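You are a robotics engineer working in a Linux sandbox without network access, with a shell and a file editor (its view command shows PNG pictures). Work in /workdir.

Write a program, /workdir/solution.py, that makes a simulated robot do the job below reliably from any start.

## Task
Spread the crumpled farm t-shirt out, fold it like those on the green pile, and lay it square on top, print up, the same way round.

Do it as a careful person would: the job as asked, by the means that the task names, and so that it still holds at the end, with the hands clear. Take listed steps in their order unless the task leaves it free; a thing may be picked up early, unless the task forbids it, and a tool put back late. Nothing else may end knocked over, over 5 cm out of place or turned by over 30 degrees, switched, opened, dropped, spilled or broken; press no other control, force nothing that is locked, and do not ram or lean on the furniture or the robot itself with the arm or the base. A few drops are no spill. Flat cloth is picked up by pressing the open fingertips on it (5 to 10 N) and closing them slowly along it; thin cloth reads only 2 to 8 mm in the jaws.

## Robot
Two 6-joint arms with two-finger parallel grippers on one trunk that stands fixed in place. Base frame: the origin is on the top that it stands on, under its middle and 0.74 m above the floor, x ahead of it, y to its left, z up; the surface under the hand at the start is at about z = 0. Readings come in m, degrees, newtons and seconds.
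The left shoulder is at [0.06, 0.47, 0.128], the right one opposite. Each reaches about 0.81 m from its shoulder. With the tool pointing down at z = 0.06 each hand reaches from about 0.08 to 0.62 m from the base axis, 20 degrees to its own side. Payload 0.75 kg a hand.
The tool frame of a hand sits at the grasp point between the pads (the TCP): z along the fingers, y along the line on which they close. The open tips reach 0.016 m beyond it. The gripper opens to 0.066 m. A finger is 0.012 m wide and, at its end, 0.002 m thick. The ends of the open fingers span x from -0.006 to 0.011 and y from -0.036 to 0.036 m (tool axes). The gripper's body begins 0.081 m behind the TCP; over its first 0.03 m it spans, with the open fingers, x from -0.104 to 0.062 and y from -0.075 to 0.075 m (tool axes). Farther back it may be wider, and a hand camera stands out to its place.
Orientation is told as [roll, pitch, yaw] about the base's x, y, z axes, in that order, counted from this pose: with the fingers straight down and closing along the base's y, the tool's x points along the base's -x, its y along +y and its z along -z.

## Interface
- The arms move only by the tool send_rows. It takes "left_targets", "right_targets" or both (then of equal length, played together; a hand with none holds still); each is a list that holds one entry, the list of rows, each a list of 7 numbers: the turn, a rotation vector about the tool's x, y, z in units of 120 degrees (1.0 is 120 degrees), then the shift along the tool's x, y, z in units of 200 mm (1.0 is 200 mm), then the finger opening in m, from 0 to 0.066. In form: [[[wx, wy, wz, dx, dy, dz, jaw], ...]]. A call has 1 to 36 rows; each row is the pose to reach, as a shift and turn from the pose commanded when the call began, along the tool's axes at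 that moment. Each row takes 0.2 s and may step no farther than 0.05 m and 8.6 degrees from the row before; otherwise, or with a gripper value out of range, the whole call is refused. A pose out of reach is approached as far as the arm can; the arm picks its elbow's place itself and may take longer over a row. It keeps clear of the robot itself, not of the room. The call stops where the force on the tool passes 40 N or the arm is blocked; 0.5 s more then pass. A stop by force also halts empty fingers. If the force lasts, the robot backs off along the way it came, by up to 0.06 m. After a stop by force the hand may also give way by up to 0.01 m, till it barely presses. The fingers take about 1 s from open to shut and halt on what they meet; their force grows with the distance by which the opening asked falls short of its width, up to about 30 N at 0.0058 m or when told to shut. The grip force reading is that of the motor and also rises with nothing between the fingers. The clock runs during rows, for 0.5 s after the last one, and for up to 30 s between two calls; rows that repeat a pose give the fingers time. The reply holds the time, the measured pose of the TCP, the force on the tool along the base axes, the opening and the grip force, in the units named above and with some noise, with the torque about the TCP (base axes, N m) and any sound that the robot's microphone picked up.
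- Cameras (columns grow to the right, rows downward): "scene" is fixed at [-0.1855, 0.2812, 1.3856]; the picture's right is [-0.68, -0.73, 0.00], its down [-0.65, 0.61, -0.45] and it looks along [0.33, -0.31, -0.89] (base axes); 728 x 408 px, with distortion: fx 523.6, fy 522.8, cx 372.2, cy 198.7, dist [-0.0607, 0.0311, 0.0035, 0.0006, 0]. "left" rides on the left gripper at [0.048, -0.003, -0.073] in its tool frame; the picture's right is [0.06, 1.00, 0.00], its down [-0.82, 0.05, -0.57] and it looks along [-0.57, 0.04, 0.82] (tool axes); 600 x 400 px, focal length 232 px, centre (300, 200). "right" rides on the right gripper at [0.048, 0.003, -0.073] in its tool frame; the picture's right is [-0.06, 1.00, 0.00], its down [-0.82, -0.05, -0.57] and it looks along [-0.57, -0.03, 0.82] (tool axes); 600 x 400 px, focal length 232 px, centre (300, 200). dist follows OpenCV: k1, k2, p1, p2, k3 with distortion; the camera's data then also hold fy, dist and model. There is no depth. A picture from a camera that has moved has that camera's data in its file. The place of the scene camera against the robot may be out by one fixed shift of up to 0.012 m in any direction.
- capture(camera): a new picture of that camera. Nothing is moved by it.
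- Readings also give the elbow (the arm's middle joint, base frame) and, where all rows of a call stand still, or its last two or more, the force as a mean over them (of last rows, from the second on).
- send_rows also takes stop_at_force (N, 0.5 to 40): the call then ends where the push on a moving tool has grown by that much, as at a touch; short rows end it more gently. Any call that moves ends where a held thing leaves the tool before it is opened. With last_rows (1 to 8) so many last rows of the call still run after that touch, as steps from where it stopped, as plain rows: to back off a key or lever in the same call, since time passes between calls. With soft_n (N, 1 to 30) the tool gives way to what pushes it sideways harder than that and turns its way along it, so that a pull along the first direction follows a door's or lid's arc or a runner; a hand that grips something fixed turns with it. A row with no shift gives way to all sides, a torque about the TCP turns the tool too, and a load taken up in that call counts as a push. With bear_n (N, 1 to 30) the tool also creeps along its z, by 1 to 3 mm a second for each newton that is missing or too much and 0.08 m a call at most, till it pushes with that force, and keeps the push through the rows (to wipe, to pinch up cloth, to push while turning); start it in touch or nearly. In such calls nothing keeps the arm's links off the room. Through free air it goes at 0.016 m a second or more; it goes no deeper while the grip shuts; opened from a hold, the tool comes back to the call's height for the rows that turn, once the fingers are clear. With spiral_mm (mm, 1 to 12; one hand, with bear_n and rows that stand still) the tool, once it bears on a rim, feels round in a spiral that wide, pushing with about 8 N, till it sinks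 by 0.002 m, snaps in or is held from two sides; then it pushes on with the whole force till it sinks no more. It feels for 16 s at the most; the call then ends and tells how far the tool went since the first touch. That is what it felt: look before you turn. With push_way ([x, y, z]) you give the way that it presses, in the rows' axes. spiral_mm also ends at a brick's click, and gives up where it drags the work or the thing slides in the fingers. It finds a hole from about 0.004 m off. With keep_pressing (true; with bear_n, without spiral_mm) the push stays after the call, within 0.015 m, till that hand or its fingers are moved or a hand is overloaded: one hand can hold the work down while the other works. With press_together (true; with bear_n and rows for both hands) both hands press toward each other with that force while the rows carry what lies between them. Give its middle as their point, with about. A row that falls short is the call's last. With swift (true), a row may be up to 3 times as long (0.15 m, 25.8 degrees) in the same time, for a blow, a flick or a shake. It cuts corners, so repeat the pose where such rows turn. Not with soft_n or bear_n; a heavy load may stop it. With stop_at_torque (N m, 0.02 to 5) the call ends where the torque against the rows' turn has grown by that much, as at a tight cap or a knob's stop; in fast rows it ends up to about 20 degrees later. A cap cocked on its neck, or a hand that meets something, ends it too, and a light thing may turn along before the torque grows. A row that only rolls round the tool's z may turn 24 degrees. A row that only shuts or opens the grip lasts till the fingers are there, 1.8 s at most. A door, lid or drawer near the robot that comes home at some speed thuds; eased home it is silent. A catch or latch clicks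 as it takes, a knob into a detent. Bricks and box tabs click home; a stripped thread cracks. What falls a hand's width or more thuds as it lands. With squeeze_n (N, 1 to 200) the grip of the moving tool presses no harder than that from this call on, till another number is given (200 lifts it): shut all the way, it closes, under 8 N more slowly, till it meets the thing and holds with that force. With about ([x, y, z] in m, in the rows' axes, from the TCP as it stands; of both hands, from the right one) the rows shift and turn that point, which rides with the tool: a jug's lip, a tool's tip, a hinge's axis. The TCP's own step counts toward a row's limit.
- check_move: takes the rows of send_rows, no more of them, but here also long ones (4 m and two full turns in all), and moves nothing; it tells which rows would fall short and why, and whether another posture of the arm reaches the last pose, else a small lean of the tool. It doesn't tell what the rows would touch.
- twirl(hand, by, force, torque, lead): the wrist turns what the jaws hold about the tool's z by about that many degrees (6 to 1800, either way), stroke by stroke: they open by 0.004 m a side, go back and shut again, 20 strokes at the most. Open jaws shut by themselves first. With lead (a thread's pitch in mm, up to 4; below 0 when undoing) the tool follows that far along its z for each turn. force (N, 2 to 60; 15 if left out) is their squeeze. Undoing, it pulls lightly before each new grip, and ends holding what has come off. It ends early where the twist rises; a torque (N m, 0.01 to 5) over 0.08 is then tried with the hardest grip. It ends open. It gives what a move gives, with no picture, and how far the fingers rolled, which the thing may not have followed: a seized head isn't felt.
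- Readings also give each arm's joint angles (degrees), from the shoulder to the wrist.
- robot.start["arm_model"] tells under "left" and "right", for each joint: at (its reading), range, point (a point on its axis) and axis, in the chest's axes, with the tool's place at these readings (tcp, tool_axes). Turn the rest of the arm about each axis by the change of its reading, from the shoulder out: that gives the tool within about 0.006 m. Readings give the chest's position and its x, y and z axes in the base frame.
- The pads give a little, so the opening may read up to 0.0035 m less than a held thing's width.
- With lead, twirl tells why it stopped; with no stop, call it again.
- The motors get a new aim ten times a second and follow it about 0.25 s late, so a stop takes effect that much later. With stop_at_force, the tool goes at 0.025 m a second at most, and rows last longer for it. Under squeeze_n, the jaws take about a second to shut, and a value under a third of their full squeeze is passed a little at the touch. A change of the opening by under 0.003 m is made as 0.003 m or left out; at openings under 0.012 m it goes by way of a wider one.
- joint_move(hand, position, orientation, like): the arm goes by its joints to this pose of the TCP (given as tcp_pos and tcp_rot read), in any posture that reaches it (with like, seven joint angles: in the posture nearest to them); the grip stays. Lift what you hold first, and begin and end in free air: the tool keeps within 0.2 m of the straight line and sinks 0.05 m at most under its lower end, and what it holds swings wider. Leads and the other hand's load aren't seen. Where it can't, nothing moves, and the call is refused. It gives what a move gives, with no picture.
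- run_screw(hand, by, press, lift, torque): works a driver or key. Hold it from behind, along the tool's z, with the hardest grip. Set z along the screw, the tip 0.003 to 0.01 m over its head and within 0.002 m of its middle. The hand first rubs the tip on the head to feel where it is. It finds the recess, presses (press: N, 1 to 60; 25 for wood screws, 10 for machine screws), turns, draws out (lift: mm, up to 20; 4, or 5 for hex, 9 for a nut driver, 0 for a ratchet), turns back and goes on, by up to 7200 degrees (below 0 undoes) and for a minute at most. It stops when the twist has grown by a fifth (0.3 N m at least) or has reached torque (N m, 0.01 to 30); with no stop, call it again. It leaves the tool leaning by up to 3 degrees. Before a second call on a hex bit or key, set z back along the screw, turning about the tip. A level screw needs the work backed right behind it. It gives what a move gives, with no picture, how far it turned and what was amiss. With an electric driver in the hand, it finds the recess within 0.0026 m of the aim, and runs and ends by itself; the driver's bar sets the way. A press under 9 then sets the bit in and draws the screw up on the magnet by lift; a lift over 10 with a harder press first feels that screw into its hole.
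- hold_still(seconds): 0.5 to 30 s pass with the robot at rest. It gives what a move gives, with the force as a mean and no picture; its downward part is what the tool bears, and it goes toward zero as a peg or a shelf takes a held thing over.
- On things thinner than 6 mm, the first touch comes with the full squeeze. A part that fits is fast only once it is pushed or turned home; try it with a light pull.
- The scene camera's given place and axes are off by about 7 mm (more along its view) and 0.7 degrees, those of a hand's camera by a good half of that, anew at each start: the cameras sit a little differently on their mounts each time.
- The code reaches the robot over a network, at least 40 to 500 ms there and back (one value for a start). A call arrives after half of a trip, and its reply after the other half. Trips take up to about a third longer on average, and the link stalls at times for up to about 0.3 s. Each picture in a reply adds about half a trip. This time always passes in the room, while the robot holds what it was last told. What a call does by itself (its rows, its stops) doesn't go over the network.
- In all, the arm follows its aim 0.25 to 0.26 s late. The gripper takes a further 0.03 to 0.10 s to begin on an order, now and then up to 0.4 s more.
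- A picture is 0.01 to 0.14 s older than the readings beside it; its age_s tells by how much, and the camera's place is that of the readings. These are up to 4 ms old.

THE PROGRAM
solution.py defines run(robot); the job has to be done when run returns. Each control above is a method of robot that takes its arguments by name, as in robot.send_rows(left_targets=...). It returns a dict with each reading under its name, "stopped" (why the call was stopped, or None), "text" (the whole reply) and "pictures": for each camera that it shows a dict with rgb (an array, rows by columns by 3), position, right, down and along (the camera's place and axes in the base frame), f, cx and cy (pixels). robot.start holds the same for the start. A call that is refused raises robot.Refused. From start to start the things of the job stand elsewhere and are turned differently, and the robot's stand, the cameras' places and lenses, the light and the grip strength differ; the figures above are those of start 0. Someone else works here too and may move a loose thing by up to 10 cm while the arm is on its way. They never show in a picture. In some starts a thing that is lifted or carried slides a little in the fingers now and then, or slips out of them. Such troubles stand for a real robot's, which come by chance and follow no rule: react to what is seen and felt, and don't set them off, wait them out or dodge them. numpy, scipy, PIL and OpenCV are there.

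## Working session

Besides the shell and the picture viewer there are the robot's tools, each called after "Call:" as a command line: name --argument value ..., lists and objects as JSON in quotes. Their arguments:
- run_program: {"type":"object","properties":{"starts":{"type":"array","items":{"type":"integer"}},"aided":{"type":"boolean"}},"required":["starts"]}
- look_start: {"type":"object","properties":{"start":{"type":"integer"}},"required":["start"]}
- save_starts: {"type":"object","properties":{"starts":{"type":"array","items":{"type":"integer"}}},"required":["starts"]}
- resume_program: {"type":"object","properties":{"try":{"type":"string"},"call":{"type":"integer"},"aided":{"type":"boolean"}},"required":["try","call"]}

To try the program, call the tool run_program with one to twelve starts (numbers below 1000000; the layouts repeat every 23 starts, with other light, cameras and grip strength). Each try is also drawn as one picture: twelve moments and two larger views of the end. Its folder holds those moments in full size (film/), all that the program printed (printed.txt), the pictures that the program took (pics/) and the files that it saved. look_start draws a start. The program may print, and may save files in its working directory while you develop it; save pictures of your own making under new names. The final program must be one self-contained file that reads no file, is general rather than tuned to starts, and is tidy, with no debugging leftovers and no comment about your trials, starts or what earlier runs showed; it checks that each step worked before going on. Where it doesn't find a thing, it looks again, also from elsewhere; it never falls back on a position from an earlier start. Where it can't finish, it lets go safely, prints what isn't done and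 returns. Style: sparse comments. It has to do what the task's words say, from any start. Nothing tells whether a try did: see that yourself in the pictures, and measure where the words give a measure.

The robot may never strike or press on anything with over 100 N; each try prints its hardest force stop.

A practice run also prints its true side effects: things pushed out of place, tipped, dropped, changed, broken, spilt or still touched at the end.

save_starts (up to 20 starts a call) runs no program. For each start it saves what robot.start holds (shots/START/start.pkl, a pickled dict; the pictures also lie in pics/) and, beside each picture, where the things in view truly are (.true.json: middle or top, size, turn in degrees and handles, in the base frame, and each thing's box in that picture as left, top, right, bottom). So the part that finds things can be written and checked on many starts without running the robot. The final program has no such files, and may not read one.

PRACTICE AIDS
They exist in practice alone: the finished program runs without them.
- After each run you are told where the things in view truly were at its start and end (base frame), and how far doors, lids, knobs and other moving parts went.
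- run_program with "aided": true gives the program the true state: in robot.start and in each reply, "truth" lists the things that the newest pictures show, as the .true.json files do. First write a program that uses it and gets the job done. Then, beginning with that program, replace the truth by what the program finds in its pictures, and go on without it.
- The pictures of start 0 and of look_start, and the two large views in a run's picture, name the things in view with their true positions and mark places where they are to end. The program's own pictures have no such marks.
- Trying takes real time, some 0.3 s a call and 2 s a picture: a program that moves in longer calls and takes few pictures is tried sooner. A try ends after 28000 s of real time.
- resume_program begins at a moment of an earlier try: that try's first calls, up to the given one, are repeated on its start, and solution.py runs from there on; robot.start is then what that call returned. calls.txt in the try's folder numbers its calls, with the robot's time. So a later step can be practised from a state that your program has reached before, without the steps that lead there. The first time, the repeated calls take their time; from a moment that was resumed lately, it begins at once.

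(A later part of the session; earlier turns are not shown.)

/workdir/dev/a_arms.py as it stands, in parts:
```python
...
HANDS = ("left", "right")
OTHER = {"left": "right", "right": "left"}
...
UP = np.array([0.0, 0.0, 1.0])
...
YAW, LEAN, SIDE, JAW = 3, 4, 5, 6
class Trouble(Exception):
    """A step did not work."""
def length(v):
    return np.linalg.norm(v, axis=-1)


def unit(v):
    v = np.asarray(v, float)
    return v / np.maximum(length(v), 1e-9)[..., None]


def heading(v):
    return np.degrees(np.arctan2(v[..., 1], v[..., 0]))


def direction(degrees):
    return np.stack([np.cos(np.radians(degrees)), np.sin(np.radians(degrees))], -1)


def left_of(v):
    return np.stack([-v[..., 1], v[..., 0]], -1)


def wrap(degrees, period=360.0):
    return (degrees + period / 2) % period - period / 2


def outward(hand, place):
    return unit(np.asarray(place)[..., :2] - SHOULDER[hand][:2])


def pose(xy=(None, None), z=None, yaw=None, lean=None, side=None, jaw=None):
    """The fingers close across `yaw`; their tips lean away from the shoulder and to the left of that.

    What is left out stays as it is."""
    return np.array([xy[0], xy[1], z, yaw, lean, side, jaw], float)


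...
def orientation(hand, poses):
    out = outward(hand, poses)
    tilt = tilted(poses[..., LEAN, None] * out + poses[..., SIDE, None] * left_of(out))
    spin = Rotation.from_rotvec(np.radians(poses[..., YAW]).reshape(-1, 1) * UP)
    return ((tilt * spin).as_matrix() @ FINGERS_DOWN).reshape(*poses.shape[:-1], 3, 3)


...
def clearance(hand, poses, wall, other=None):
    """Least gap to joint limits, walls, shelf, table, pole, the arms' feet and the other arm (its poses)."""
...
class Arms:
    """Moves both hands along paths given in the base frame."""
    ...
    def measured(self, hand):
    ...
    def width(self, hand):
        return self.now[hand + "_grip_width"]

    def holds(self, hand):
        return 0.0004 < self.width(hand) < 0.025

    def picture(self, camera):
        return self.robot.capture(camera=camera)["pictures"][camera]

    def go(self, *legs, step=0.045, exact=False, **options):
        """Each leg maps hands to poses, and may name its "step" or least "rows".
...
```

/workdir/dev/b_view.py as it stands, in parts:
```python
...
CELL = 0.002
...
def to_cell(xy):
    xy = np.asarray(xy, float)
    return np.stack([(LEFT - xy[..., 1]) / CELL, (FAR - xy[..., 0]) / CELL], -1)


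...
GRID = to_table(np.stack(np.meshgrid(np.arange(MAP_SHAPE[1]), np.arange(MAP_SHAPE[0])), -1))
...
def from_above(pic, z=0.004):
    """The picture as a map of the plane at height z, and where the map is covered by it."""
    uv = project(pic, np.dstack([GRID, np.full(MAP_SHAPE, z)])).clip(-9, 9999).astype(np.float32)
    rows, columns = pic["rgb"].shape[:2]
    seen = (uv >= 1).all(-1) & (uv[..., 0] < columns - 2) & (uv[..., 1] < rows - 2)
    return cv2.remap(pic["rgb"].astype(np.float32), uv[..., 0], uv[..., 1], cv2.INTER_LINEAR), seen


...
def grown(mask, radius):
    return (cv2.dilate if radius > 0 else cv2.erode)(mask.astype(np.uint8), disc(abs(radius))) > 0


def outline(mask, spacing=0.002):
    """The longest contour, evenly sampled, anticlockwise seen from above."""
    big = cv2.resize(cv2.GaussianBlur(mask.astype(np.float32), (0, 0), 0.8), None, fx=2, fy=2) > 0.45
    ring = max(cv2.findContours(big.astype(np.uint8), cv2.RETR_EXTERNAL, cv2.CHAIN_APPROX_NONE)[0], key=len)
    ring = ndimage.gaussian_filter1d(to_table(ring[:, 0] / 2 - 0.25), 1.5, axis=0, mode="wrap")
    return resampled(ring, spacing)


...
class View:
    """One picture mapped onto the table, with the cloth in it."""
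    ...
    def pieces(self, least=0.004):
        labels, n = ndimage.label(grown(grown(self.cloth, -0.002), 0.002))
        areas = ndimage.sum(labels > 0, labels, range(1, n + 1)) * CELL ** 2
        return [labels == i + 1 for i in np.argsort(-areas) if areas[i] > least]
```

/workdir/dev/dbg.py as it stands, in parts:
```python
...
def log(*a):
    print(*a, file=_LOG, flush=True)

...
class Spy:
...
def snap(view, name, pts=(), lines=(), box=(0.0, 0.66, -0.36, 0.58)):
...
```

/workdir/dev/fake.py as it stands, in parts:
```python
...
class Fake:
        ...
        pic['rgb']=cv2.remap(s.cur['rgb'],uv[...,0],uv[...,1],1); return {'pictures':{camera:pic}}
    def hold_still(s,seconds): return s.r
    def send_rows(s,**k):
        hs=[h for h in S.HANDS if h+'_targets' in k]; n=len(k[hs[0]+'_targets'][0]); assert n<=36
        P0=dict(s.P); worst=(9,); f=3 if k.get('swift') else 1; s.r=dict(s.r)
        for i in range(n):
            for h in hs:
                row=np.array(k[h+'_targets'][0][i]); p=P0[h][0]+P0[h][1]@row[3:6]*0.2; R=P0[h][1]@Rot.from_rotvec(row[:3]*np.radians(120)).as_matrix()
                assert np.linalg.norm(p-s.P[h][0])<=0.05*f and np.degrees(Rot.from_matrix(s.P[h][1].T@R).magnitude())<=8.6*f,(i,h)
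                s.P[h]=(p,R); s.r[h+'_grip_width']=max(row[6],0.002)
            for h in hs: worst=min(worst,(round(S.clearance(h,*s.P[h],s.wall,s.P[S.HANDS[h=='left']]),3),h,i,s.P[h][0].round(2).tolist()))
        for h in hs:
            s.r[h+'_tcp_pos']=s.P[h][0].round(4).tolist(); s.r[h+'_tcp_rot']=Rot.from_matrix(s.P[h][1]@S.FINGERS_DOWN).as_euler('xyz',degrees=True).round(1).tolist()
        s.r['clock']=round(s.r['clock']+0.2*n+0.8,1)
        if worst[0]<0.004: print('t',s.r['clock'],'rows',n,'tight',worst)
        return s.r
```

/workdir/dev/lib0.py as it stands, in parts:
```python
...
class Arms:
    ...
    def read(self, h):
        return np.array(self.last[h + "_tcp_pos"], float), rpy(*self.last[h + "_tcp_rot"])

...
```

```bash
cd /workdir; cat > dev/c_hands.py <<'EOF'


def tips(mask, sharper=140, span=0.03):
    """Corners of a silhouette as (place, inward direction, angle)."""
    ring, n = outline(mask), int(span / 0.002)
    a, b = np.roll(ring, n, 0) - ring, np.roll(ring, -n, 0) - ring
    angle = np.degrees(np.arctan2(b[:, 0] * a[:, 1] - b[:, 1] * a[:, 0], (a * b).sum(1))) % 360
    found = np.where((angle == ndimage.minimum_filter1d(angle, 21, mode="wrap")) & (angle < sharper))[0]
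    return [(ring[i], unit(unit(a[i]) + unit(b[i])), angle[i]) for i in found]


def find_wall(pic):
    """How far ahead the bright table top ends."""
    rgb, seen = from_above(pic, 0.0)
    band = abs(GRID[0, :, 1] - 0.05) < 0.25
    light = np.log(rgb[:, band].sum(-1) + 20)
    drop = (light[4:] - light[:-4]) * (seen[4:, band] & seen[:-4, band])
    drop = np.percentile(ndimage.maximum_filter1d(drop, 3, axis=0), 35, axis=1)
    ahead = GRID[2:-2, 0, 0]
    return ahead[np.argmax(drop * (ahead > 0.45))]


class Worker:
    """Looks and pinches. Places are those of the scene camera's map; `shift` takes them to a hand's readings."""

    PARK = {"left": pose((0.27, 0.55), 0.2, 20, 0, 0), "right": pose((0.31, -0.45), 0.2, 5, 0, 0)}

    def __init__(self, robot):
        self.view = View(robot.start["pictures"]["scene"])
        self.wall = find_wall(robot.start["pictures"]["scene"])
        self.arms = Arms(robot, self.wall)
        self.shift = {h: np.zeros(2) for h in HANDS}
        self.shift_known = set()

    def look(self):
        self.view = View(self.arms.picture("scene"))
        return self.view

    def at(self, hand, xy, z, **more):
        return pose(np.asarray(xy[:2]) + self.shift[hand], z, **more)

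    def place(self, hand):
        return self.arms.aim[hand][:2] - self.shift[hand]

    def pinch_pose(self, hand, xy, closing, slack, other=None):
        """The roomiest pose whose level fingertips close along `closing`, give or take `slack` degrees, and its room."""
        spot = self.at(hand, xy, 0.018, jaw=0)
        out = outward(hand, spot)
        turn, lean = (a.ravel() for a in np.meshgrid(np.linspace(-slack, slack, 2 * int(slack // 8) + 1), np.arange(-30, 56, 4)))
        poses = np.tile(spot, (len(turn), 1))
        poses[:, YAW] = heading(out) + wrap(closing + 90 + turn - heading(out), 180)
        toward = lean[:, None] * direction(poses[:, YAW])
        poses[:, LEAN], poses[:, SIDE] = toward @ out, toward @ left_of(out)
        room = np.min([clearance(hand, poses + pose((0, 0), dz, 0, 0, 0, 0), self.arms.wall[hand], other) for dz in (0, 0.05)], axis=0)
        best = np.argmax(4000 * room.clip(None, 0.02) - 0.4 * abs(lean) - 0.4 * abs(turn))
        poses[best, :2] = xy
        return poses[best], room[best]

    def sight(self, hand, xy):
        """Matches the hand camera's silhouette round xy to the scene camera's, and so renews the hand's shift."""
        close = View(self.arms.picture(hand))
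        guess = xy + self.shift[hand]
        reach = 22 if hand not in self.shift_known else 11
        weight = close.seen & ~grown(close.dark, 0.004)
        weight = weight * np.exp(-(length(GRID - guess) / 0.06) ** 2)
        c, r = np.round(to_cell(guess)).astype(int)
        n = 50
        patch = np.pad(((close.cloth * 2.0 - 1) * weight).astype(np.float32), n)[r:r + 2 * n + 1, c:c + 2 * n + 1]
        c, r = np.round(to_cell(xy)).astype(int)
        scene = ((self.view.cloth * 2.0 - 1) * ~self.view.dark).astype(np.float32)
        m = n + reach
        match = cv2.matchTemplate(np.pad(scene, m)[r:r + 2 * m + 1, c:c + 2 * m + 1], patch, cv2.TM_CCORR)
        match /= max(np.abs(patch).sum(), 1.0)
        steps = np.arange(-reach, reach + 1)
        cost = 0.03 * (steps[:, None] ** 2 + steps ** 2) / reach ** 2
        j, i = np.unravel_index((match - cost).argmax(), match.shape)
        share = (patch > 0) * patch
        good = match[j, i] > 0.75 and share.sum() > 25
        snap(close, "hand" + hand[0], [guess, guess + CELL * np.array([steps[j], steps[i]])], box=(guess[0] - 0.12, guess[0] + 0.12, guess[1] - 0.12, guess[1] + 0.12))  # DBG
        log("   sight", hand, np.round(self.shift[hand], 3), CELL * np.array([steps[j], steps[i]]), match[j, i].round(2), share.sum().round())  # DBG
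        if good:
            self.shift[hand] = self.shift[hand] + CELL * np.array([steps[j], steps[i]])
            self.shift_known.add(hand)
            for h in HANDS:
                if h not in self.shift_known:
                    self.shift[h] = self.shift[hand].copy()
                self.arms.wall[h] = self.wall + self.shift[h][0]
        return good

    def pinch(self, grips, opening=0.045, force=6):
        """grips: {hand: pose, placed on the map}. Returns the hands that caught cloth."""
        arms = self.arms

        def over(hand, z, by=0.0):
            return self.at(hand, grips[hand][:2] + by, z, yaw=grips[hand][YAW], lean=grips[hand][LEAN],
                           side=grips[hand][SIDE], jaw=opening)
        arms.go({h: over(h, 0.13) for h in grips}, {h: over(h, 0.06) for h in grips})
        for h in grips:
            self.sight(h, grips[h][:2])
        by = {h: -0.016 * orientation(h, over(h, 0))[:2, 2] - (arms.measured(h) - arms.aim[h])[:2].clip(-0.01, 0.01) for h in grips}
        arms.go({h: over(h, 0.05, by[h]) for h in grips}, {h: over(h, 0.02, by[h]) for h in grips}, exact=True)
        for h in grips:
            down = (orientation(h, arms.aim[h]).T @ -UP).tolist()
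            arms.go({h: pose(), "rows": 4}, {h: pose(jaw=0)}, exact=True, bear_n=force, push_way=down, squeeze_n=SQUEEZE)
        return [h for h in grips if arms.holds(h)]

    def let_go(self, hands, opening=0.04):
        arms = self.arms
        away = {h: arms.aim[h][:3] - 0.03 * orientation(h, arms.aim[h])[:, 2] + 0.025 * UP for h in hands}
        arms.go({h: pose(jaw=opening) for h in hands}, {h: pose(away[h], away[h][2]) for h in hands}, exact=True)

    def park(self, hands=HANDS):
        aim = self.arms.aim
        self.arms.go({h: pose((min(aim[h][0], self.wall - 0.14), aim[h][1]), max(aim[h][2], 0.11), side=0) for h in hands},
                     {h: self.PARK[h] for h in hands})

    def lay(self, starts, ends, depth, last=0.028):
        """Legs that lay cloth, hanging `depth` below the hands, on the table and draw it out."""
        return [{h: self.at(h, starts[h] + t * (np.asarray(ends[h]) - starts[h]), last + (depth - last) * (1 - t) ** 0.65)
                 for h in starts} for t in (0, 0.25, 0.5, 0.7, 0.87, 0.97, 1)]
EOF
cat > dev/e5.py <<'EOF'
SQUEEZE = 28

def shirt_mask(W):
    m = W.view.cloth & ~W.pile
    lab, n = ndimage.label(grown(grown(m, -0.003), 0.003))
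    return lab == 1 + np.argmax(np.bincount(lab.ravel())[1:])

def mark(W, robot, name, extra=()):
    tr = robot.truth; m = shirt_mask(W)
    snap(W.view, name, [np.array(c[:2]) - W.off for c in tr["own_corners"]], [outline(m)] + [np.array([t[0], t[0] + 0.04 * t[1]]) for t in extra])

def reachable(W, h, t):
    g, room = W.pinch_pose(h, t[0] + 0.013 * t[1], heading(t[1]) + 90, 45)
    return g if room > 0.003 else None

def stretch_lay(W, robot, d, top):
    A = W.arms; c = 0.13
    def ends(x, d):
        return {"left": np.array([x, c + d / 2]), "right": np.array([x, c - d / 2])}
    def both(x, d, z, **k):
        return {h: W.at(h, p, z, **k) for h, p in ends(x, d).items()}
    yaws = {h: A.aim[h][YAW] for h in HANDS}
    z = 0.46 if top < 0.4 else 0.4
    A.go({h: pose(z=0.12, side=0) for h in HANDS}, both(0.27, d, z, lean=25))
    for k in range(12):
        d += 0.015
        A.go(both(0.27, d, z))
        gap = A.measured("left")[1] - A.measured("right")[1] - (A.aim["left"][1] - A.aim["right"][1])
        F = (A.now["right_force"][1] - A.now["left_force"][1]) / 2
        log(f"   STRETCH d={d:.3f} gap-d={gap:.4f} F={F:.1f} w={A.width('left')},{A.width('right')}")
        if F > 5.5 or d > top: break
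    d -= 0.01
    A.picture("scene")
    x0, depth = (0.11, 0.41) if d < 0.4 else (0.17, 0.28)
    A.go(both(x0, d, z), {"left": pose(), "rows": 4}, step=0.03)
    A.picture("scene")
    x1 = W.wall - (0.06 if d < 0.4 else 0.09)
    A.go(*W.lay(ends(x0, d), ends(x1, d), depth), step=0.035)
    A.picture("scene")
    W.let_go(HANDS); W.park()

def run(robot):
    robot = Spy(robot)
    W = Worker(robot); A = W.arms
    pm = [m for m in W.view.pieces() if GRID[m][:, 1].mean() < -0.1][0]
    W.pile = grown(pm, 0.006)
    W.off = np.array([t for t in robot.start["truth"] if t["name"].startswith("folded")][0]["centre"][:2]) - GRID[pm].mean(0) - [-0.003, -0.004]
    for k in range(6):
        try:
            m = shirt_mask(W); c = GRID[m].mean(0); T = tips(m)
            done = False
            if m.sum() * CELL ** 2 < 0.04:
                T = [t for t in T if reachable(W, "left", t) is not None]
                t = max(T, key=lambda t: np.linalg.norm(t[0] - c) - t[2] * 0.0005)
                mark(W, robot, "heap", [t])
                if not W.pinch({"left": reachable(W, "left", t)}): raise Trouble("missed")
                a, b = np.array([0.35, 0.52]), np.array([0.35, -0.02])
                A.go({"left": pose(z=0.15, side=0)}, {"left": W.at("left", (0.33, 0.33), 0.45, lean=30, yaw=-40)}, {"left": W.at("left", a, 0.58, lean=60)}, {"left": pose(), "rows": 5})
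                A.picture("scene")
                legs = W.lay({"left": a}, {"left": b}, 0.48)
                for leg, lean in zip(legs, np.linspace(50, 0, 7)): leg["left"][LEAN] = lean
                A.go(*legs, step=0.04)
                W.let_go(["left"]); W.park()
                W.look(); m = shirt_mask(W); T = tips(m)
                tr = min(T, key=lambda t: np.linalg.norm(t[0] - b))
                tl = max(T, key=lambda t: np.linalg.norm(t[0] - b))
                mark(W, robot, "line", [tl, tr])
                d = np.linalg.norm(tl[0] - tr[0]) - 0.04; top = 0.56
            else:
                C = [np.array(c[:2]) - W.off for c in robot.truth["own_corners"]]
                near = [min(T, key=lambda t: length(t[0] - c)) for c in C]
                err = [length(t[0] - c) for t, c in zip(near, C)]
                log("err", np.round(err, 3))
                pairs = [((0, 1), 0.27, 0.33, 0), ((2, 3), 0.42, 0.52, 0.012), ((1, 2), 0.27, 0.42, 0.03), ((0, 3), 0.27, 0.42, 0.03)]
                (i, j), d, top, _ = min(pairs, key=lambda p: max(err[p[0][0]], err[p[0][1]], 0.025) + p[3])
                tl, tr = sorted([near[i], near[j]], key=lambda t: -t[0][1])
                done = (i, j) == (0, 1)
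                mark(W, robot, "laid", [tl, tr])
            g = {"left": reachable(W, "left", tl), "right": reachable(W, "right", tr)}
            if any(v is None for v in g.values()): log("unreachable"); break
            if len(W.pinch(g)) < 2: raise Trouble("missed")
            stretch_lay(W, robot, d, top)
        except Trouble as e:
            log("trouble", e); done = False
            W.let_go(HANDS); W.park()
        W.look()
        if done: break
    mark(W, robot, "laid")
EOF
python3 - <<'EOF'
s=open('/workdir/dev/fake.py').read()
s=s.replace("for h in hs: worst=min(worst,(round(S.clearance(h,*s.P[h],s.wall,s.P[S.HANDS[h=='left']]),3),h,i,s.P[h][0].round(2).tolist()))",
"for h in hs: worst=min(worst,(round(float(S.clearance(h,s.par(h),s.wall,s.par(S.OTHER[h]))),3),h,i,s.par(h).round(2).tolist()))")
s=s.replace("    def hold_still","""    def par(s,h):
        a=S.Arms.__new__(S.Arms); a.now={h+'_tcp_pos':s.P[h][0],h+'_tcp_rot':Rot.from_matrix(s.P[h][1]@S.FINGERS_DOWN).as_euler('xyz',degrees=True),h+'_grip_width':0}
        return a.measured(h)
    def hold_still""")
s=s.replace("if worst[0]<0.004: print('t',s.r['clock'],'rows',n,'tight',worst)","if worst[0]<0.006 or os.environ.get('V'): print('t',s.r['clock'],'rows',n,'tight',worst)\n        s.r['stopped']=None")
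open('/workdir/dev/fake.py','w').write(s)
EOF
cat > build.sh <<'EOF'
#!/bin/bash
cd /workdir; cat dev/a_arms.py dev/b_view.py dev/c_hands.py dev/dbg.py "$@" > solution.py
EOF
chmod +x build.sh; ./build.sh dev/e5.py
cat > /tmp/t1.py <<'EOF'
import sys; sys.path.insert(0,'/workdir/dev'); sys.path.insert(0,'/workdir')
from fake import *
import util,time
f=Fake(13); r=S.Spy(f); W=S.Worker(r); A=W.arms
for d,top,pl,pr in [(0.45,0.56,(0.35,0.45),(0.35,-0.02)),(0.27,0.33,(0.2,0.29),(0.2,-0.03)),(0.42,0.52,(0.5,0.38),(0.25,0.0))]:
    t=time.time()
    g={'left':W.pinch_pose('left',np.array(pl),0,45)[0],'right':W.pinch_pose('right',np.array(pr),0,45)[0]}
    print(g)
    W.pinch(g); S.stretch_lay(W,r,top-0.04,top); print(time.time()-t,f.r['clock'])
EOF
V=1 python3 /tmp/t1.py
```

```text
{'left': array([ 3.50000000e-01,  4.50000000e-01,  1.80000000e-02, -9.00000000e+01,
       -1.37604183e-01,  1.99526066e+00,  0.00000000e+00]), 'right': array([ 3.50000000e-01, -2.00000000e-02,  1.80000000e-02,  9.00000000e+01,
       -1.68114207e+00, -1.08340267e+00,  0.00000000e+00])}
t 3.4 rows 13 tight (0.022, 'right', 10, [0.35, -0.02, 0.13, 90.0, -1.68, -1.08, 0.0])
t 4.6 rows 2 tight (0.045, 'right', 0, [0.35, -0.02, 0.05, 90.0, -1.68, -1.08, 0.0])
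t 6.4 rows 5 tight (0.087, 'left', 0, [0.35, 0.45, 0.02, -90.0, -0.14, 2.0, 0.0])
t 8.2 rows 5 tight (0.051, 'right', 0, [0.35, -0.02, 0.02, 90.0, -1.68, -1.08, 0.0])
t 11.0 rows 10 tight (0.025, 'right', 2, [0.35, -0.02, 0.12, 90.0, -1.68, 0.0, 0.0])
t 12.0 rows 1 tight (0.052, 'right', 0, [0.27, -0.14, 0.4, 90.0, 25.0, 0.0, 0.0])
t 13.0 rows 1 tight (0.055, 'right', 0, [0.27, -0.14, 0.4, 90.0, 25.0, 0.0, 0.0])
t 14.0 rows 1 tight (0.059, 'right', 0, [0.27, -0.15, 0.4, 90.0, 25.0, 0.0, 0.0])
t 16.4 rows 8 tight (0.013, 'left', 3, [0.17, 0.41, 0.4, -90.0, 10.0, -0.0, 0.0])
t 21.0 rows 19 tight (0.019, 'left', 18, [0.52, 0.41, 0.03, -90.0, 10.0, -0.0, 0.0])
t 22.4 rows 3 tight (0.019, 'left', 0, [0.52, 0.41, 0.03, -90.0, 10.0, -0.0, 0.0])
t 26.4 rows 16 tight (0.024, 'right', 8, [0.39, -0.3, 0.16, 47.48, 12.49, 0.0, 0.0])
0.6212806701660156 26.4
{'left': array([ 2.00000000e-01,  2.90000000e-01,  1.80000000e-02, -9.00000000e+01,
       -1.57870443e+00,  1.22788123e+00,  0.00000000e+00]), 'right': array([ 2.00000000e-01, -3.00000000e-02,  1.80000000e-02,  9.00000000e+01,
       -1.90585156e+00, -6.06407315e-01,  0.00000000e+00])}
t 30.4 rows 16 tight (0.031, 'right', 2, [0.29, -0.36, 0.19, 23.21, -0.41, -0.13, 0.0])
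t 31.6 rows 2 tight (0.031, 'left', 0, [0.2, 0.29, 0.05, -90.0, -1.58, 1.23, 0.0])
t 33.4 rows 5 tight (0.031, 'left', 0, [0.2, 0.29, 0.02, -90.0, -1.58, 1.23, 0.0])
t 35.2 rows 5 tight (0.031, 'right', 0, [0.2, -0.03, 0.02, 90.0, -1.91, -0.61, 0.0])
t 38.4 rows 12 tight (0.019, 'right', 11, [0.27, -0.01, 0.46, 90.0, 49.0, 0.0, 0.0])
t 39.4 rows 1 tight (0.023, 'right', 0, [0.27, -0.02, 0.46, 90.0, 49.0, 0.0, 0.0])
t 40.4 rows 1 tight (0.027, 'right', 0, [0.27, -0.03, 0.46, 90.0, 49.0, 0.0, 0.0])
t 41.4 rows 1 tight (0.031, 'right', 0, [0.27, -0.04, 0.46, 90.0, 49.0, 0.0, 0.0])
t 44.2 rows 10 tight (0.03, 'left', 5, [0.11, 0.29, 0.46, -90.0, 25.0, 0.0, 0.0])
t 49.4 rows 22 tight (0.015, 'left', 21, [0.55, 0.29, 0.03, -90.0, 25.0, -0.0, 0.0])
t 50.8 rows 3 tight (0.015, 'left', 0, [0.55, 0.29, 0.03, -90.0, 25.0, -0.0, 0.0])
t 54.8 rows 16 tight (0.04, 'right', 12, [0.34, -0.36, 0.18, 23.12, 10.44, 0.0, 0.0])
0.6258804798126221 54.8
{'left': array([ 5.00000000e-01,  3.80000000e-01,  1.80000000e-02, -9.00000000e+01,
       -4.00792472e-01,  1.95942986e+00,  0.00000000e+00]), 'right': array([ 2.50000000e-01,  0.00000000e+00,  1.80000000e-02,  9.00000000e+01,
       -1.85422013e+00, -7.49578351e-01,  0.00000000e+00])}
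t 58.8 rows 16 tight (0.017, 'left', 13, [0.5, 0.38, 0.13, -90.0, -0.4, 1.96, 0.0])
t 60.0 rows 2 tight (0.017, 'left', 0, [0.5, 0.38, 0.05, -90.0, -0.4, 1.96, 0.0])
t 61.8 rows 5 tight (0.017, 'left', 0, [0.5, 0.38, 0.02, -90.0, -0.4, 1.96, 0.0])
t 63.6 rows 5 tight (0.078, 'right', 0, [0.25, 0.0, 0.02, 90.0, -1.85, -0.75, 0.0])
t 66.6 rows 11 tight (0.016, 'left', 2, [0.5, 0.38, 0.12, -90.0, -0.4, -0.0, 0.0])
t 67.6 rows 1 tight (0.042, 'right', 0, [0.27, -0.12, 0.4, 90.0, 25.0, 0.0, 0.0])
t 68.6 rows 1 tight (0.046, 'right', 0, [0.27, -0.12, 0.4, 90.0, 25.0, 0.0, 0.0])
t 69.6 rows 1 tight (0.049, 'right', 0, [0.27, -0.13, 0.4, 90.0, 25.0, 0.0, 0.0])
t 72.0 rows 8 tight (0.023, 'left', 3, [0.17, 0.39, 0.4, -90.0, 13.0, 0.0, 0.0])
t 76.6 rows 19 tight (0.023, 'left', 0, [0.17, 0.39, 0.37, -90.0, 13.0, 0.0, 0.0])
t 78.0 rows 3 tight (0.022, 'right', 2, [0.51, -0.14, 0.08, 90.0, 25.0, 0.0, 0.0])
t 82.0 rows 16 tight (0.024, 'right', 7, [0.4, -0.27, 0.15, 53.53, 14.27, 0.0, 0.0])
0.6036374568939209 82.0
```

```bash
cd /workdir; sed -i 's/np.arange(-30, 56, 4)/np.arange(-28, 56, 4)/' dev/c_hands.py; ./build.sh dev/e5.py
```

```text
(no output)
```

Call:
run_program --starts '[0,1,2,3,4,5,6,8,12,13,15,17]' --aided true

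```text
start 0: the program ran to its end; ended at 190 s after 104 calls; force stops 0; side effects: none; picture: runs/008_start0/film.png
truly, at the start (base frame, m): green farm t-shirt middle [0.224, 0.186, 0.036], its own corners (two of the hem, then the upper outer ends) [[0.203, 0.164, 0.002], [0.225, 0.214, 0.002], [0.215, 0.273, 0.001], [0.266, 0.142, 0.001]], the middle of its top edge [0.216, 0.228, 0.056], 17% lying open; castings tin middle [0.552, -0.46, 0.37], turned -82.0 degrees; castings tin middle [0.544, -0.388, 0.37], turned -83.0 degrees; castings tin middle [0.551, -0.316, 0.37], turned -94.0 degrees; castings tin middle [0.545, -0.244, 0.37], turned -99.0 degrees; worm tea bottle middle [0.548, 0.14, 0.395], turned -90.0 degrees; castings tin middle [0.551, -0.172, 0.37], turned -91.0 degrees; folded green t-shirt middle [0.153, -0.233, 0.031], turned -89.0 degrees; folded green t-shirt middle [0.151, -0.23, 0.01], turned -91.0 degrees; worm tea bottle middle [0.549, 0.08, 0.395], turned -99.0 degrees
truly, at the end (base frame, m): green farm t-shirt middle [0.349, 0.125, 0.005], its own corners (two of the hem, then the upper outer ends) [[0.583, 0.27, 0.016], [0.56, -0.039, 0.012], [0.213, -0.024, 0.03], [0.256, 0.354, 0.003]], the middle of its top edge [0.152, 0.124, 0.002], 91% lying open; castings tin middle [0.552, -0.46, 0.37], turned -82.0 degrees; castings tin middle [0.544, -0.388, 0.37], turned -83.0 degrees; folded green t-shirt middle [0.153, -0.233, 0.031], turned -89.0 degrees; castings tin middle [0.551, -0.316, 0.37], turned -94.0 degrees; folded green t-shirt middle [0.151, -0.23, 0.01], turned -91.0 degrees; castings tin middle [0.545, -0.244, 0.37], turned -99.0 degrees; castings tin middle [0.551, -0.172, 0.37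], turned -91.0 degrees

start 1: the program ran to its end; ended at 128 s after 78 calls; force stops 0; side effects: none; picture: runs/008_start1/film.png
truly, at the start (base frame, m): green farm t-shirt middle [0.152, 0.222, 0.036], its own corners (two of the hem, then the upper outer ends) [[0.139, 0.194, 0.002], [0.144, 0.249, 0.002], [0.115, 0.302, 0.001], [0.206, 0.195, 0.001]], the middle of its top edge [0.131, 0.26, 0.056], 17% lying open; castings tin middle [0.552, -0.46, 0.37], turned -82.0 degrees; castings tin middle [0.544, -0.388, 0.37], turned -83.0 degrees; castings tin middle [0.551, -0.316, 0.37], turned -94.0 degrees; castings tin middle [0.545, -0.244, 0.37], turned -99.0 degrees; castings tin middle [0.551, -0.172, 0.37], turned -91.0 degrees; worm tea bottle middle [0.547, 0.02, 0.395], turned -95.0 degrees; folded green t-shirt middle [0.153, -0.233, 0.031], turned -89.0 degrees; folded green t-shirt middle [0.151, -0.23, 0.01], turned -91.0 degrees; worm tea bottle middle [0.55, -0.04, 0.395], turned -84.0 degrees; worm tea bottle middle [0.546, -0.1, 0.395], turned -82.0 degrees
truly, at the end (base frame, m): green farm t-shirt middle [0.358, 0.128, 0.005], its own corners (two of the hem, then the upper outer ends) [[0.528, 0.286, 0.023], [0.528, -0.016, 0.006], [0.254, -0.103, 0.007], [0.264, 0.36, 0.008]], the middle of its top edge [0.162, 0.126, 0.003], 89% lying open; castings tin middle [0.552, -0.46, 0.37], turned -82.0 degrees; castings tin middle [0.544, -0.388, 0.37], turned -83.0 degrees; folded green t-shirt middle [0.153, -0.233, 0.031], turned -89.0 degrees; castings tin middle [0.551, -0.316, 0.37], turned -94.0 degrees; folded green t-shirt middle [0.151, -0.23, 0.01], turned -91.0 degrees; castings tin middle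 [0.545, -0.244, 0.37], turned -99.0 degrees; castings tin middle [0.551, -0.172, 0.37], turned -91.0 degrees

start 2: the program crashed; ended at 78 s after 41 calls; force stops 0; side effects: none; picture: runs/008_start2/film.png
truly, at the start (base frame, m): green farm t-shirt middle [0.21, 0.228, 0.036], its own corners (two of the hem, then the upper outer ends) [[0.186, 0.21, 0.002], [0.216, 0.257, 0.002], [0.215, 0.317, 0.001], [0.245, 0.179, 0.001]], the middle of its top edge [0.209, 0.272, 0.056], 17% lying open; castings tin middle [0.594, -0.388, 0.37], turned -83.0 degrees; folded green t-shirt middle [0.203, -0.233, 0.031], turned -89.0 degrees; folded green t-shirt middle [0.201, -0.23, 0.01], turned -91.0 degrees; worm tea bottle middle [0.598, 0.14, 0.395], turned -90.0 degrees
truly, at the end (base frame, m): green farm t-shirt middle [0.493, 0.1, 0.008], its own corners (two of the hem, then the upper outer ends) [[0.542, 0.373, 0.007], [0.445, 0.146, 0.002], [0.549, -0.162, 0.004], [0.299, 0.213, 0.005]], the middle of its top edge [0.397, -0.024, 0.002], 58% lying open; folded green t-shirt middle [0.203, -0.233, 0.031], turned -89.0 degrees; castings tin middle [0.594, -0.388, 0.37], turned -83.0 degrees; folded green t-shirt middle [0.201, -0.23, 0.01], turned -91.0 degrees
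Traceback (most recent call last):
  File "solution.py", line 558, in run
    stretch_lay(W, robot, d, top)
    ~~~~~~~~~~~^^^^^^^^^^^^^^^^^^
  File "solution.py", line 500, in stretch_lay
    A.go({h: pose(z=0.12, side=0) for h in HANDS}, both(0.27, d, z, lean=25))
    ~~~~^^^^^^^^^^^^^^^^^^^^^^^^^^^^^^^^^^^^^^^^^^^^^^^^^^^^^^^^^^^^^^^^^^^^^
  File "solution.py", line 161, in go
    self._send({h: rows[h][part] for h in hands}, options)
    ~~~~~~~~~~^^^^^^^^^^^^^^^^^^^^^^^^^^^^^^^^^^^^^^^^^^^^
  File "solution.py", line 214, in _send
    raise Trouble(str(trouble))
<run_path>.Trouble: the left hand fell short

During handling of the above exception, another exception occurred:

Traceback (most recent call last):
  File "solution.py", line 561, in run
    W.let_go(HANDS); W.park()
                     ~~~~~~^^
  File "solution.py", line 424, in park
    self.arms.go({h: pose((min(aim[h][0], self.wall - 0.14), aim[h][1]), max(aim[h][2], 0.11), side=0) for h in hands},
    ~~~~~~~~~~~~^^^^^^^^^^^^^^^^^^^^^^^^^^^^^^^^^^^^^^^^^^^^^^^^^^^^^^^^^^^^^^^^^^^^^^^^^^^^^^^^^^^^^^^^^^^^^^^^^^^^^^^
  File "solution.py", line 161, in go
    self._send({h: rows[h][part] for h in hands}, options)
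    ~~~~~~~~~~^^^^^^^^^^^^^^^^^^^^^^^^^^^^^^^^^^^^^^^^^^^^
  File "solution.py", line 214, in _send
    raise Trouble(str(trouble))
<run_path>.Trouble: the left hand fell short

start 3: the program ran to its end; ended at 133 s after 71 calls; force stops 0; side effects: none; picture: runs/008_start3/film.png
truly, at the start (base frame, m): green farm t-shirt middle [0.229, 0.204, 0.036], its own corners (two of the hem, then the upper outer ends) [[0.208, 0.182, 0.002], [0.231, 0.232, 0.002], [0.22, 0.291, 0.001], [0.271, 0.16, 0.001]], the middle of its top edge [0.221, 0.246, 0.056], 17% lying open; worm tea bottle middle [0.548, 0.14, 0.395], turned -90.0 degrees; castings tin middle [0.545, -0.244, 0.37], turned -99.0 degrees; worm tea bottle middle [0.549, 0.08, 0.395], turned -99.0 degrees; castings tin middle [0.551, -0.172, 0.37], turned -91.0 degrees; folded green t-shirt middle [0.153, -0.233, 0.031], turned -89.0 degrees; folded green t-shirt middle [0.151, -0.23, 0.01], turned -91.0 degrees; worm tea bottle middle [0.547, 0.02, 0.395], turned -95.0 degrees
truly, at the end (base frame, m): green farm t-shirt middle [0.352, 0.149, 0.006], its own corners (two of the hem, then the upper outer ends) [[0.597, 0.279, 0.022], [0.55, -0.006, 0.008], [0.215, -0.066, 0.007], [0.301, 0.354, 0.004]], the middle of its top edge [0.158, 0.171, 0.004], 90% lying open; folded green t-shirt middle [0.153, -0.233, 0.031], turned -89.0 degrees; folded green t-shirt middle [0.151, -0.23, 0.01], turned -91.0 degrees; castings tin middle [0.545, -0.244, 0.37], turned -99.0 degrees; castings tin middle [0.551, -0.172, 0.37], turned -91.0 degrees

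start 4: the program crashed; ended at 68 s after 35 calls; force stops 0; side effects: none; picture: runs/008_start4/film.png
truly, at the start (base frame, m): green farm t-shirt middle [0.274, 0.243, 0.036], its own corners (two of the hem, then the upper outer ends) [[0.255, 0.22, 0.002], [0.273, 0.272, 0.002], [0.257, 0.33, 0.001], [0.32, 0.204, 0.001]], the middle of its top edge [0.262, 0.285, 0.056], 18% lying open; castings tin middle [0.602, -0.46, 0.37], turned -82.0 degrees; castings tin middle [0.594, -0.388, 0.37], turned -83.0 degrees; castings tin middle [0.601, -0.316, 0.37], turned -94.0 degrees; castings tin middle [0.595, -0.244, 0.37], turned -99.0 degrees; folded green t-shirt middle [0.203, -0.233, 0.031], turned -89.0 degrees; folded green t-shirt middle [0.201, -0.23, 0.01], turned -91.0 degrees; castings tin middle [0.601, -0.172, 0.37], turned -91.0 degrees; worm tea bottle middle [0.597, 0.02, 0.395], turned -95.0 degrees
truly, at the end (base frame, m): green farm t-shirt middle [0.489, 0.074, 0.006], its own corners (two of the hem, then the upper outer ends) [[0.58, 0.344, 0.014], [0.402, 0.108, 0.012], [0.582, -0.16, 0.028], [0.295, 0.185, 0.004]], the middle of its top edge [0.389, -0.055, 0.002], 61% lying open; castings tin middle [0.595, -0.244, 0.37], turned -99.0 degrees; castings tin middle [0.601, -0.316, 0.37], turned -94.0 degrees; castings tin middle [0.601, -0.172, 0.37], turned -91.0 degrees; castings tin middle [0.594, -0.388, 0.37], turned -83.0 degrees; folded green t-shirt middle [0.203, -0.233, 0.031], turned -89.0 degrees; folded green t-shirt middle [0.201, -0.23, 0.01], turned -91.0 degrees; castings tin middle [0.602, -0.46, 0.37], turned -82.0 degrees; worm tea bottle middle [0.596, -0.1, 0.395], turned -82.0 degrees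; worm tea bottle middle [0.6, -0.04, 0.395], turned -84.0 degrees; worm tea bottle middle [0.597, 0.02, 0.395], turned -95.0 degrees
Traceback (most recent call last):
  File "solution.py", line 557, in run
    if len(W.pinch(g)) < 2: raise Trouble("missed")
           ~~~~~~~^^^
  File "solution.py", line 407, in pinch
    arms.go({h: over(h, 0.13) for h in grips}, {h: over(h, 0.06) for h in grips})
    ~~~~~~~^^^^^^^^^^^^^^^^^^^^^^^^^^^^^^^^^^^^^^^^^^^^^^^^^^^^^^^^^^^^^^^^^^^^^^
  File "solution.py", line 161, in go
    self._send({h: rows[h][part] for h in hands}, options)
    ~~~~~~~~~~^^^^^^^^^^^^^^^^^^^^^^^^^^^^^^^^^^^^^^^^^^^^
  File "solution.py", line 214, in _send
    raise Trouble(str(trouble))
<run_path>.Trouble: the left hand fell short

During handling of the above exception, another exception occurred:

Traceback (most recent call last):
  File "solution.py", line 561, in run
    W.let_go(HANDS); W.park()
                     ~~~~~~^^
  File "solution.py", line 424, in park
    self.arms.go({h: pose((min(aim[h][0], self.wall - 0.14), aim[h][1]), max(aim[h][2], 0.11), side=0) for h in hands},
    ~~~~~~~~~~~~^^^^^^^^^^^^^^^^^^^^^^^^^^^^^^^^^^^^^^^^^^^^^^^^^^^^^^^^^^^^^^^^^^^^^^^^^^^^^^^^^^^^^^^^^^^^^^^^^^^^^^^
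  File "solution.py", line 161, in go
    self._send({h: rows[h][part] for h in hands}, options)
    ~~~~~~~~~~^^^^^^^^^^^^^^^^^^^^^^^^^^^^^^^^^^^^^^^^^^^^
  File "solution.py", line 214, in _send
    raise Trouble(str(trouble))
<run_path>.Trouble: the left hand fell short

start 5: the program ran to its end; ended at 97 s after 49 calls; force stops 0; side effects: none; picture: runs/008_start5/film.png
truly, at the start (base frame, m): green farm t-shirt middle [0.151, 0.211, 0.036], its own corners (two of the hem, then the upper outer ends) [[0.136, 0.185, 0.002], [0.146, 0.239, 0.002], [0.122, 0.294, 0.001], [0.203, 0.179, 0.001]], the middle of its top edge [0.133, 0.25, 0.056], 17% lying open; castings tin middle [0.552, -0.46, 0.37], turned -82.0 degrees; castings tin middle [0.544, -0.388, 0.37], turned -83.0 degrees; castings tin middle [0.551, -0.316, 0.37], turned -94.0 degrees; worm tea bottle middle [0.548, 0.14, 0.395], turned -90.0 degrees; castings tin middle [0.545, -0.244, 0.37], turned -99.0 degrees; worm tea bottle middle [0.549, 0.08, 0.395], turned -99.0 degrees; castings tin middle [0.551, -0.172, 0.37], turned -91.0 degrees; folded green t-shirt middle [0.153, -0.233, 0.031], turned -89.0 degrees; folded green t-shirt middle [0.151, -0.23, 0.01], turned -91.0 degrees; worm tea bottle middle [0.547, 0.02, 0.395], turned -95.0 degrees; worm tea bottle middle [0.546, -0.1, 0.395], turned -82.0 degrees
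truly, at the end (base frame, m): green farm t-shirt middle [0.425, 0.111, 0.006], its own corners (two of the hem, then the upper outer ends) [[0.513, 0.385, 0.005], [0.322, 0.161, 0.012], [0.477, -0.142, 0.006], [0.242, 0.22, 0.008]], the middle of its top edge [0.34, -0.021, 0.002], 60% lying open; castings tin middle [0.544, -0.388, 0.37], turned -83.0 degrees; castings tin middle [0.552, -0.46, 0.37], turned -82.0 degrees; folded green t-shirt middle [0.153, -0.233, 0.031], turned -89.0 degrees; folded green t-shirt middle [0.151, -0.23, 0.01], turned -91.0 degrees; castings tin middle [0.551, -0.316, 0.37], turned -94.0 degrees; castings tin middle [0.545, -0.244, 0.37], turned -99.0 degrees; castings tin middle [0.551, -0.172, 0.37], turned -91.0 degrees

start 6: the program ran to its end; ended at 71 s after 45 calls; force stops 0; side effects: none; picture: runs/008_start6/film.png
truly, at the start (base frame, m): green farm t-shirt middle [0.189, 0.205, 0.036], its own corners (two of the hem, then the upper outer ends) [[0.182, 0.176, 0.002], [0.177, 0.231, 0.002], [0.138, 0.277, 0.001], [0.248, 0.189, 0.001]], the middle of its top edge [0.161, 0.238, 0.056], 17% lying open; castings tin middle [0.552, -0.46, 0.37], turned -82.0 degrees; castings tin middle [0.544, -0.388, 0.37], turned -83.0 degrees; castings tin middle [0.551, -0.316, 0.37], turned -94.0 degrees; worm tea bottle middle [0.548, 0.14, 0.395], turned -90.0 degrees; castings tin middle [0.545, -0.244, 0.37], turned -99.0 degrees; worm tea bottle middle [0.549, 0.08, 0.395], turned -99.0 degrees; castings tin middle [0.551, -0.172, 0.37], turned -91.0 degrees; folded green t-shirt middle [0.153, -0.233, 0.031], turned -89.0 degrees; worm tea bottle middle [0.547, 0.02, 0.395], turned -95.0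 degrees; folded green t-shirt middle [0.151, -0.23, 0.01], turned -91.0 degrees; worm tea bottle middle [0.546, -0.1, 0.395], turned -82.0 degrees
truly, at the end (base frame, m): green farm t-shirt middle [0.436, 0.141, 0.008], its own corners (two of the hem, then the upper outer ends) [[0.414, -0.052, 0.002], [0.423, -0.092, 0.002], [0.245, 0.195, 0.01], [0.372, 0.265, 0.005]], the middle of its top edge [0.46, 0.329, 0.018], 56% lying open; castings tin middle [0.544, -0.388, 0.37], turned -83.0 degrees; castings tin middle [0.552, -0.46, 0.37], turned -82.0 degrees; folded green t-shirt middle [0.153, -0.233, 0.031], turned -89.0 degrees; castings tin middle [0.551, -0.316, 0.37], turned -94.0 degrees; folded green t-shirt middle [0.151, -0.23, 0.01], turned -91.0 degrees; castings tin middle [0.545, -0.244, 0.37], turned -99.0 degrees; castings tin middle [0.551, -0.172, 0.37], turned -91.0 degrees

start 8: the program ran to its end; ended at 95 s after 52 calls; force stops 0; side effects: none; picture: runs/008_start8/film.png
truly, at the start (base frame, m): green farm t-shirt middle [0.15, 0.112, 0.036], its own corners (two of the hem, then the upper outer ends) [[0.125, 0.096, 0.002], [0.158, 0.14, 0.002], [0.161, 0.2, 0.001], [0.182, 0.061, 0.001]], the middle of its top edge [0.152, 0.156, 0.056], 17% lying open; worm tea bottle middle [0.548, 0.14, 0.395], turned -90.0 degrees; worm tea bottle middle [0.549, 0.08, 0.395], turned -99.0 degrees; folded green t-shirt middle [0.153, -0.233, 0.031], turned -89.0 degrees; folded green t-shirt middle [0.151, -0.23, 0.01], turned -91.0 degrees; worm tea bottle middle [0.547, 0.02, 0.395], turned -95.0 degrees; worm tea bottle middle [0.546, -0.1, 0.395], turned -82.0 degrees
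truly, at the end (base frame, m): green farm t-shirt middle [0.45, 0.123, 0.006], its own corners (two of the hem, then the upper outer ends) [[0.529, 0.393, 0.012], [0.34, 0.179, 0.008], [0.469, -0.118, 0.019], [0.28, 0.238, 0.007]], the middle of its top edge [0.364, -0.006, 0.002], 57% lying open; folded green t-shirt middle [0.153, -0.233, 0.031], turned -89.0 degrees; folded green t-shirt middle [0.151, -0.23, 0.01], turned -91.0 degrees

start 12: the program ran to its end; ended at 116 s after 52 calls; force stops 0; side effects: none; picture: runs/008_start12/film.png
truly, at the start (base frame, m): green farm t-shirt middle [0.166, 0.166, 0.036], its own corners (two of the hem, then the upper outer ends) [[0.16, 0.137, 0.002], [0.152, 0.192, 0.002], [0.111, 0.236, 0.001], [0.225, 0.153, 0.001]], the middle of its top edge [0.136, 0.198, 0.056], 17% lying open; castings tin middle [0.552, -0.46, 0.37], turned -82.0 degrees; castings tin middle [0.544, -0.388, 0.37], turned -83.0 degrees; castings tin middle [0.551, -0.316, 0.37], turned -94.0 degrees; castings tin middle [0.545, -0.244, 0.37], turned -99.0 degrees; castings tin middle [0.551, -0.172, 0.37], turned -91.0 degrees; worm tea bottle middle [0.548, 0.14, 0.395], turned -90.0 degrees; folded green t-shirt middle [0.153, -0.233, 0.031], turned -89.0 degrees; folded green t-shirt middle [0.151, -0.23, 0.01], turned -91.0 degrees; worm tea bottle middle [0.546, -0.1, 0.395], turned -82.0 degrees; worm tea bottle middle [0.549, 0.08, 0.395], turned -99.0 degrees
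truly, at the end (base frame, m): green farm t-shirt middle [0.466, 0.077, 0.007], its own corners (two of the hem, then the upper outer ends) [[0.515, 0.347, 0.01], [0.356, 0.126, 0.01], [0.498, -0.152, 0.005], [0.3, 0.19, 0.008]], the middle of its top edge [0.383, -0.052, 0.002], 54% lying open; castings tin middle [0.544, -0.388, 0.37], turned -83.0 degrees; castings tin middle [0.552, -0.46, 0.37], turned -82.0 degrees; folded green t-shirt middle [0.153, -0.233, 0.031], turned -89.0 degrees; folded green t-shirt middle [0.151, -0.23, 0.01], turned -91.0 degrees; castings tin middle [0.551, -0.316, 0.37], turned -94.0 degrees; castings tin middle [0.545, -0.244, 0.37], turned -99.0 degrees; castings tin middle [0.551, -0.172, 0.37], turned -91.0 degrees

start 13: the program ran to its end; ended at 75 s after 45 calls; force stops 0; side effects: none; picture: runs/008_start13/film.png
truly, at the start (base frame, m): green farm t-shirt middle [0.206, 0.208, 0.036], its own corners (two of the hem, then the upper outer ends) [[0.192, 0.181, 0.002], [0.199, 0.236, 0.002], [0.172, 0.29, 0.001], [0.259, 0.179, 0.001]], the middle of its top edge [0.186, 0.247, 0.056], 17% lying open; castings tin middle [0.552, -0.46, 0.37], turned -82.0 degrees; castings tin middle [0.544, -0.388, 0.37], turned -83.0 degrees; castings tin middle [0.551, -0.316, 0.37], turned -94.0 degrees; castings tin middle [0.545, -0.244, 0.37], turned -99.0 degrees; castings tin middle [0.551, -0.172, 0.37], turned -91.0 degrees; folded green t-shirt middle [0.153, -0.233, 0.031], turned -89.0 degrees; folded green t-shirt middle [0.151, -0.23, 0.01], turned -91.0 degrees; worm tea bottle middle [0.55, -0.04, 0.395], turned -84.0 degrees; worm tea bottle middle [0.546, -0.1, 0.395], turned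 -82.0 degrees
truly, at the end (base frame, m): green farm t-shirt middle [0.436, 0.122, 0.008], its own corners (two of the hem, then the upper outer ends) [[0.386, -0.093, 0.002], [0.389, -0.068, 0.03], [0.345, 0.257, 0.013], [0.282, 0.198, 0.002]], the middle of its top edge [0.515, 0.308, 0.002], 52% lying open; castings tin middle [0.552, -0.46, 0.37], turned -82.0 degrees; castings tin middle [0.544, -0.388, 0.37], turned -83.0 degrees; folded green t-shirt middle [0.153, -0.233, 0.031], turned -89.0 degrees; castings tin middle [0.551, -0.316, 0.37], turned -94.0 degrees; folded green t-shirt middle [0.151, -0.23, 0.01], turned -91.0 degrees; castings tin middle [0.545, -0.244, 0.37], turned -99.0 degrees; castings tin middle [0.551, -0.172, 0.37], turned -91.0 degrees

start 15: the program ran to its end; ended at 59 s after 35 calls; force stops 0; side effects: none; picture: runs/008_start15/film.png
truly, at the start (base frame, m): green farm t-shirt middle [0.135, 0.247, 0.036], its own corners (two of the hem, then the upper outer ends) [[0.122, 0.219, 0.002], [0.127, 0.274, 0.002], [0.099, 0.327, 0.001], [0.189, 0.219, 0.001]], the middle of its top edge [0.114, 0.285, 0.056], 17% lying open; castings tin middle [0.552, -0.46, 0.37], turned -82.0 degrees; castings tin middle [0.544, -0.388, 0.37], turned -83.0 degrees; castings tin middle [0.551, -0.316, 0.37], turned -94.0 degrees; castings tin middle [0.545, -0.244, 0.37], turned -99.0 degrees; worm tea bottle middle [0.548, 0.14, 0.395], turned -90.0 degrees; castings tin middle [0.551, -0.172, 0.37], turned -91.0 degrees; folded green t-shirt middle [0.153, -0.233, 0.031], turned -89.0 degrees; worm tea bottle middle [0.549, 0.08, 0.395], turned -99.0 degrees; folded green t-shirt middle [0.151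, -0.23, 0.01], turned -91.0 degrees; worm tea bottle middle [0.546, -0.1, 0.395], turned -82.0 degrees
truly, at the end (base frame, m): green farm t-shirt middle [0.459, 0.13, 0.005], its own corners (two of the hem, then the upper outer ends) [[0.515, 0.416, 0.01], [0.364, 0.154, 0.01], [0.521, -0.103, 0.017], [0.257, 0.203, 0.001]], the middle of its top edge [0.383, -0.018, 0.002], 61% lying open; castings tin middle [0.544, -0.388, 0.37], turned -83.0 degrees; castings tin middle [0.552, -0.46, 0.37], turned -82.0 degrees; folded green t-shirt middle [0.153, -0.233, 0.031], turned -89.0 degrees; castings tin middle [0.551, -0.316, 0.37], turned -94.0 degrees; folded green t-shirt middle [0.151, -0.23, 0.01], turned -91.0 degrees; castings tin middle [0.545, -0.244, 0.37], turned -99.0 degrees; castings tin middle [0.551, -0.172, 0.37], turned -91.0 degrees

start 17: the program crashed; ended at 76 s after 34 calls; force stops 0; side effects: none; picture: runs/008_start17/film.png
truly, at the start (base frame, m): green farm t-shirt middle [0.225, 0.185, 0.036], its own corners (two of the hem, then the upper outer ends) [[0.211, 0.158, 0.002], [0.218, 0.213, 0.002], [0.19, 0.266, 0.001], [0.279, 0.157, 0.001]], the middle of its top edge [0.204, 0.224, 0.056], 18% lying open; worm tea bottle middle [0.548, 0.14, 0.395], turned -90.0 degrees; worm tea bottle middle [0.549, 0.08, 0.395], turned -99.0 degrees; folded green t-shirt middle [0.153, -0.233, 0.031], turned -89.0 degrees; folded green t-shirt middle [0.151, -0.23, 0.01], turned -91.0 degrees; worm tea bottle middle [0.547, 0.02, 0.395], turned -95.0 degrees; worm tea bottle middle [0.546, -0.1, 0.395], turned -82.0 degrees
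truly, at the end (base frame, m): green farm t-shirt middle [0.447, 0.096, 0.007], its own corners (two of the hem, then the upper outer ends) [[0.525, 0.301, 0.004], [0.328, 0.095, 0.016], [0.501, -0.115, 0.015], [0.291, 0.245, 0.008]], the middle of its top edge [0.339, -0.008, 0.002], 57% lying open; castings tin middle [0.545, -0.244, 0.37], turned -99.0 degrees; castings tin middle [0.551, -0.316, 0.37], turned -94.0 degrees; worm tea bottle middle [0.546, -0.1, 0.395], turned -82.0 degrees; folded green t-shirt middle [0.153, -0.233, 0.031], turned -89.0 degrees; worm tea bottle middle [0.55, -0.04, 0.395], turned -84.0 degrees; folded green t-shirt middle [0.151, -0.23, 0.01], turned -91.0 degrees; worm tea bottle middle [0.547, 0.02, 0.395], turned -95.0 degrees; worm tea bottle middle [0.548, 0.14, 0.395], turned -90.0 degrees; worm tea bottle middle [0.549, 0.08, 0.395], turned -99.0 degrees
Traceback (most recent call last):
  File "solution.py", line 557, in run
    if len(W.pinch(g)) < 2: raise Trouble("missed")
           ~~~~~~~^^^
  File "solution.py", line 407, in pinch
    arms.go({h: over(h, 0.13) for h in grips}, {h: over(h, 0.06) for h in grips})
    ~~~~~~~^^^^^^^^^^^^^^^^^^^^^^^^^^^^^^^^^^^^^^^^^^^^^^^^^^^^^^^^^^^^^^^^^^^^^^
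  File "solution.py", line 161, in go
    self._send({h: rows[h][part] for h in hands}, options)
    ~~~~~~~~~~^^^^^^^^^^^^^^^^^^^^^^^^^^^^^^^^^^^^^^^^^^^^
  File "solution.py", line 214, in _send
    raise Trouble(str(trouble))
<run_path>.Trouble: the left hand fell short

During handling of the above exception, another exception occurred:

Traceback (most recent call last):
  File "solution.py", line 561, in run
    W.let_go(HANDS); W.park()
                     ~~~~~~^^
  File "solution.py", line 424, in park
    self.arms.go({h: pose((min(aim[h][0], self.wall - 0.14), aim[h][1]), max(aim[h][2], 0.11), side=0) for h in hands},
    ~~~~~~~~~~~~^^^^^^^^^^^^^^^^^^^^^^^^^^^^^^^^^^^^^^^^^^^^^^^^^^^^^^^^^^^^^^^^^^^^^^^^^^^^^^^^^^^^^^^^^^^^^^^^^^^^^^^
  File "solution.py", line 161, in go
    self._send({h: rows[h][part] for h in hands}, options)
    ~~~~~~~~~~^^^^^^^^^^^^^^^^^^^^^^^^^^^^^^^^^^^^^^^^^^^^
  File "solution.py", line 214, in _send
    raise Trouble(str(trouble))
<run_path>.Trouble: the left hand fell short
```

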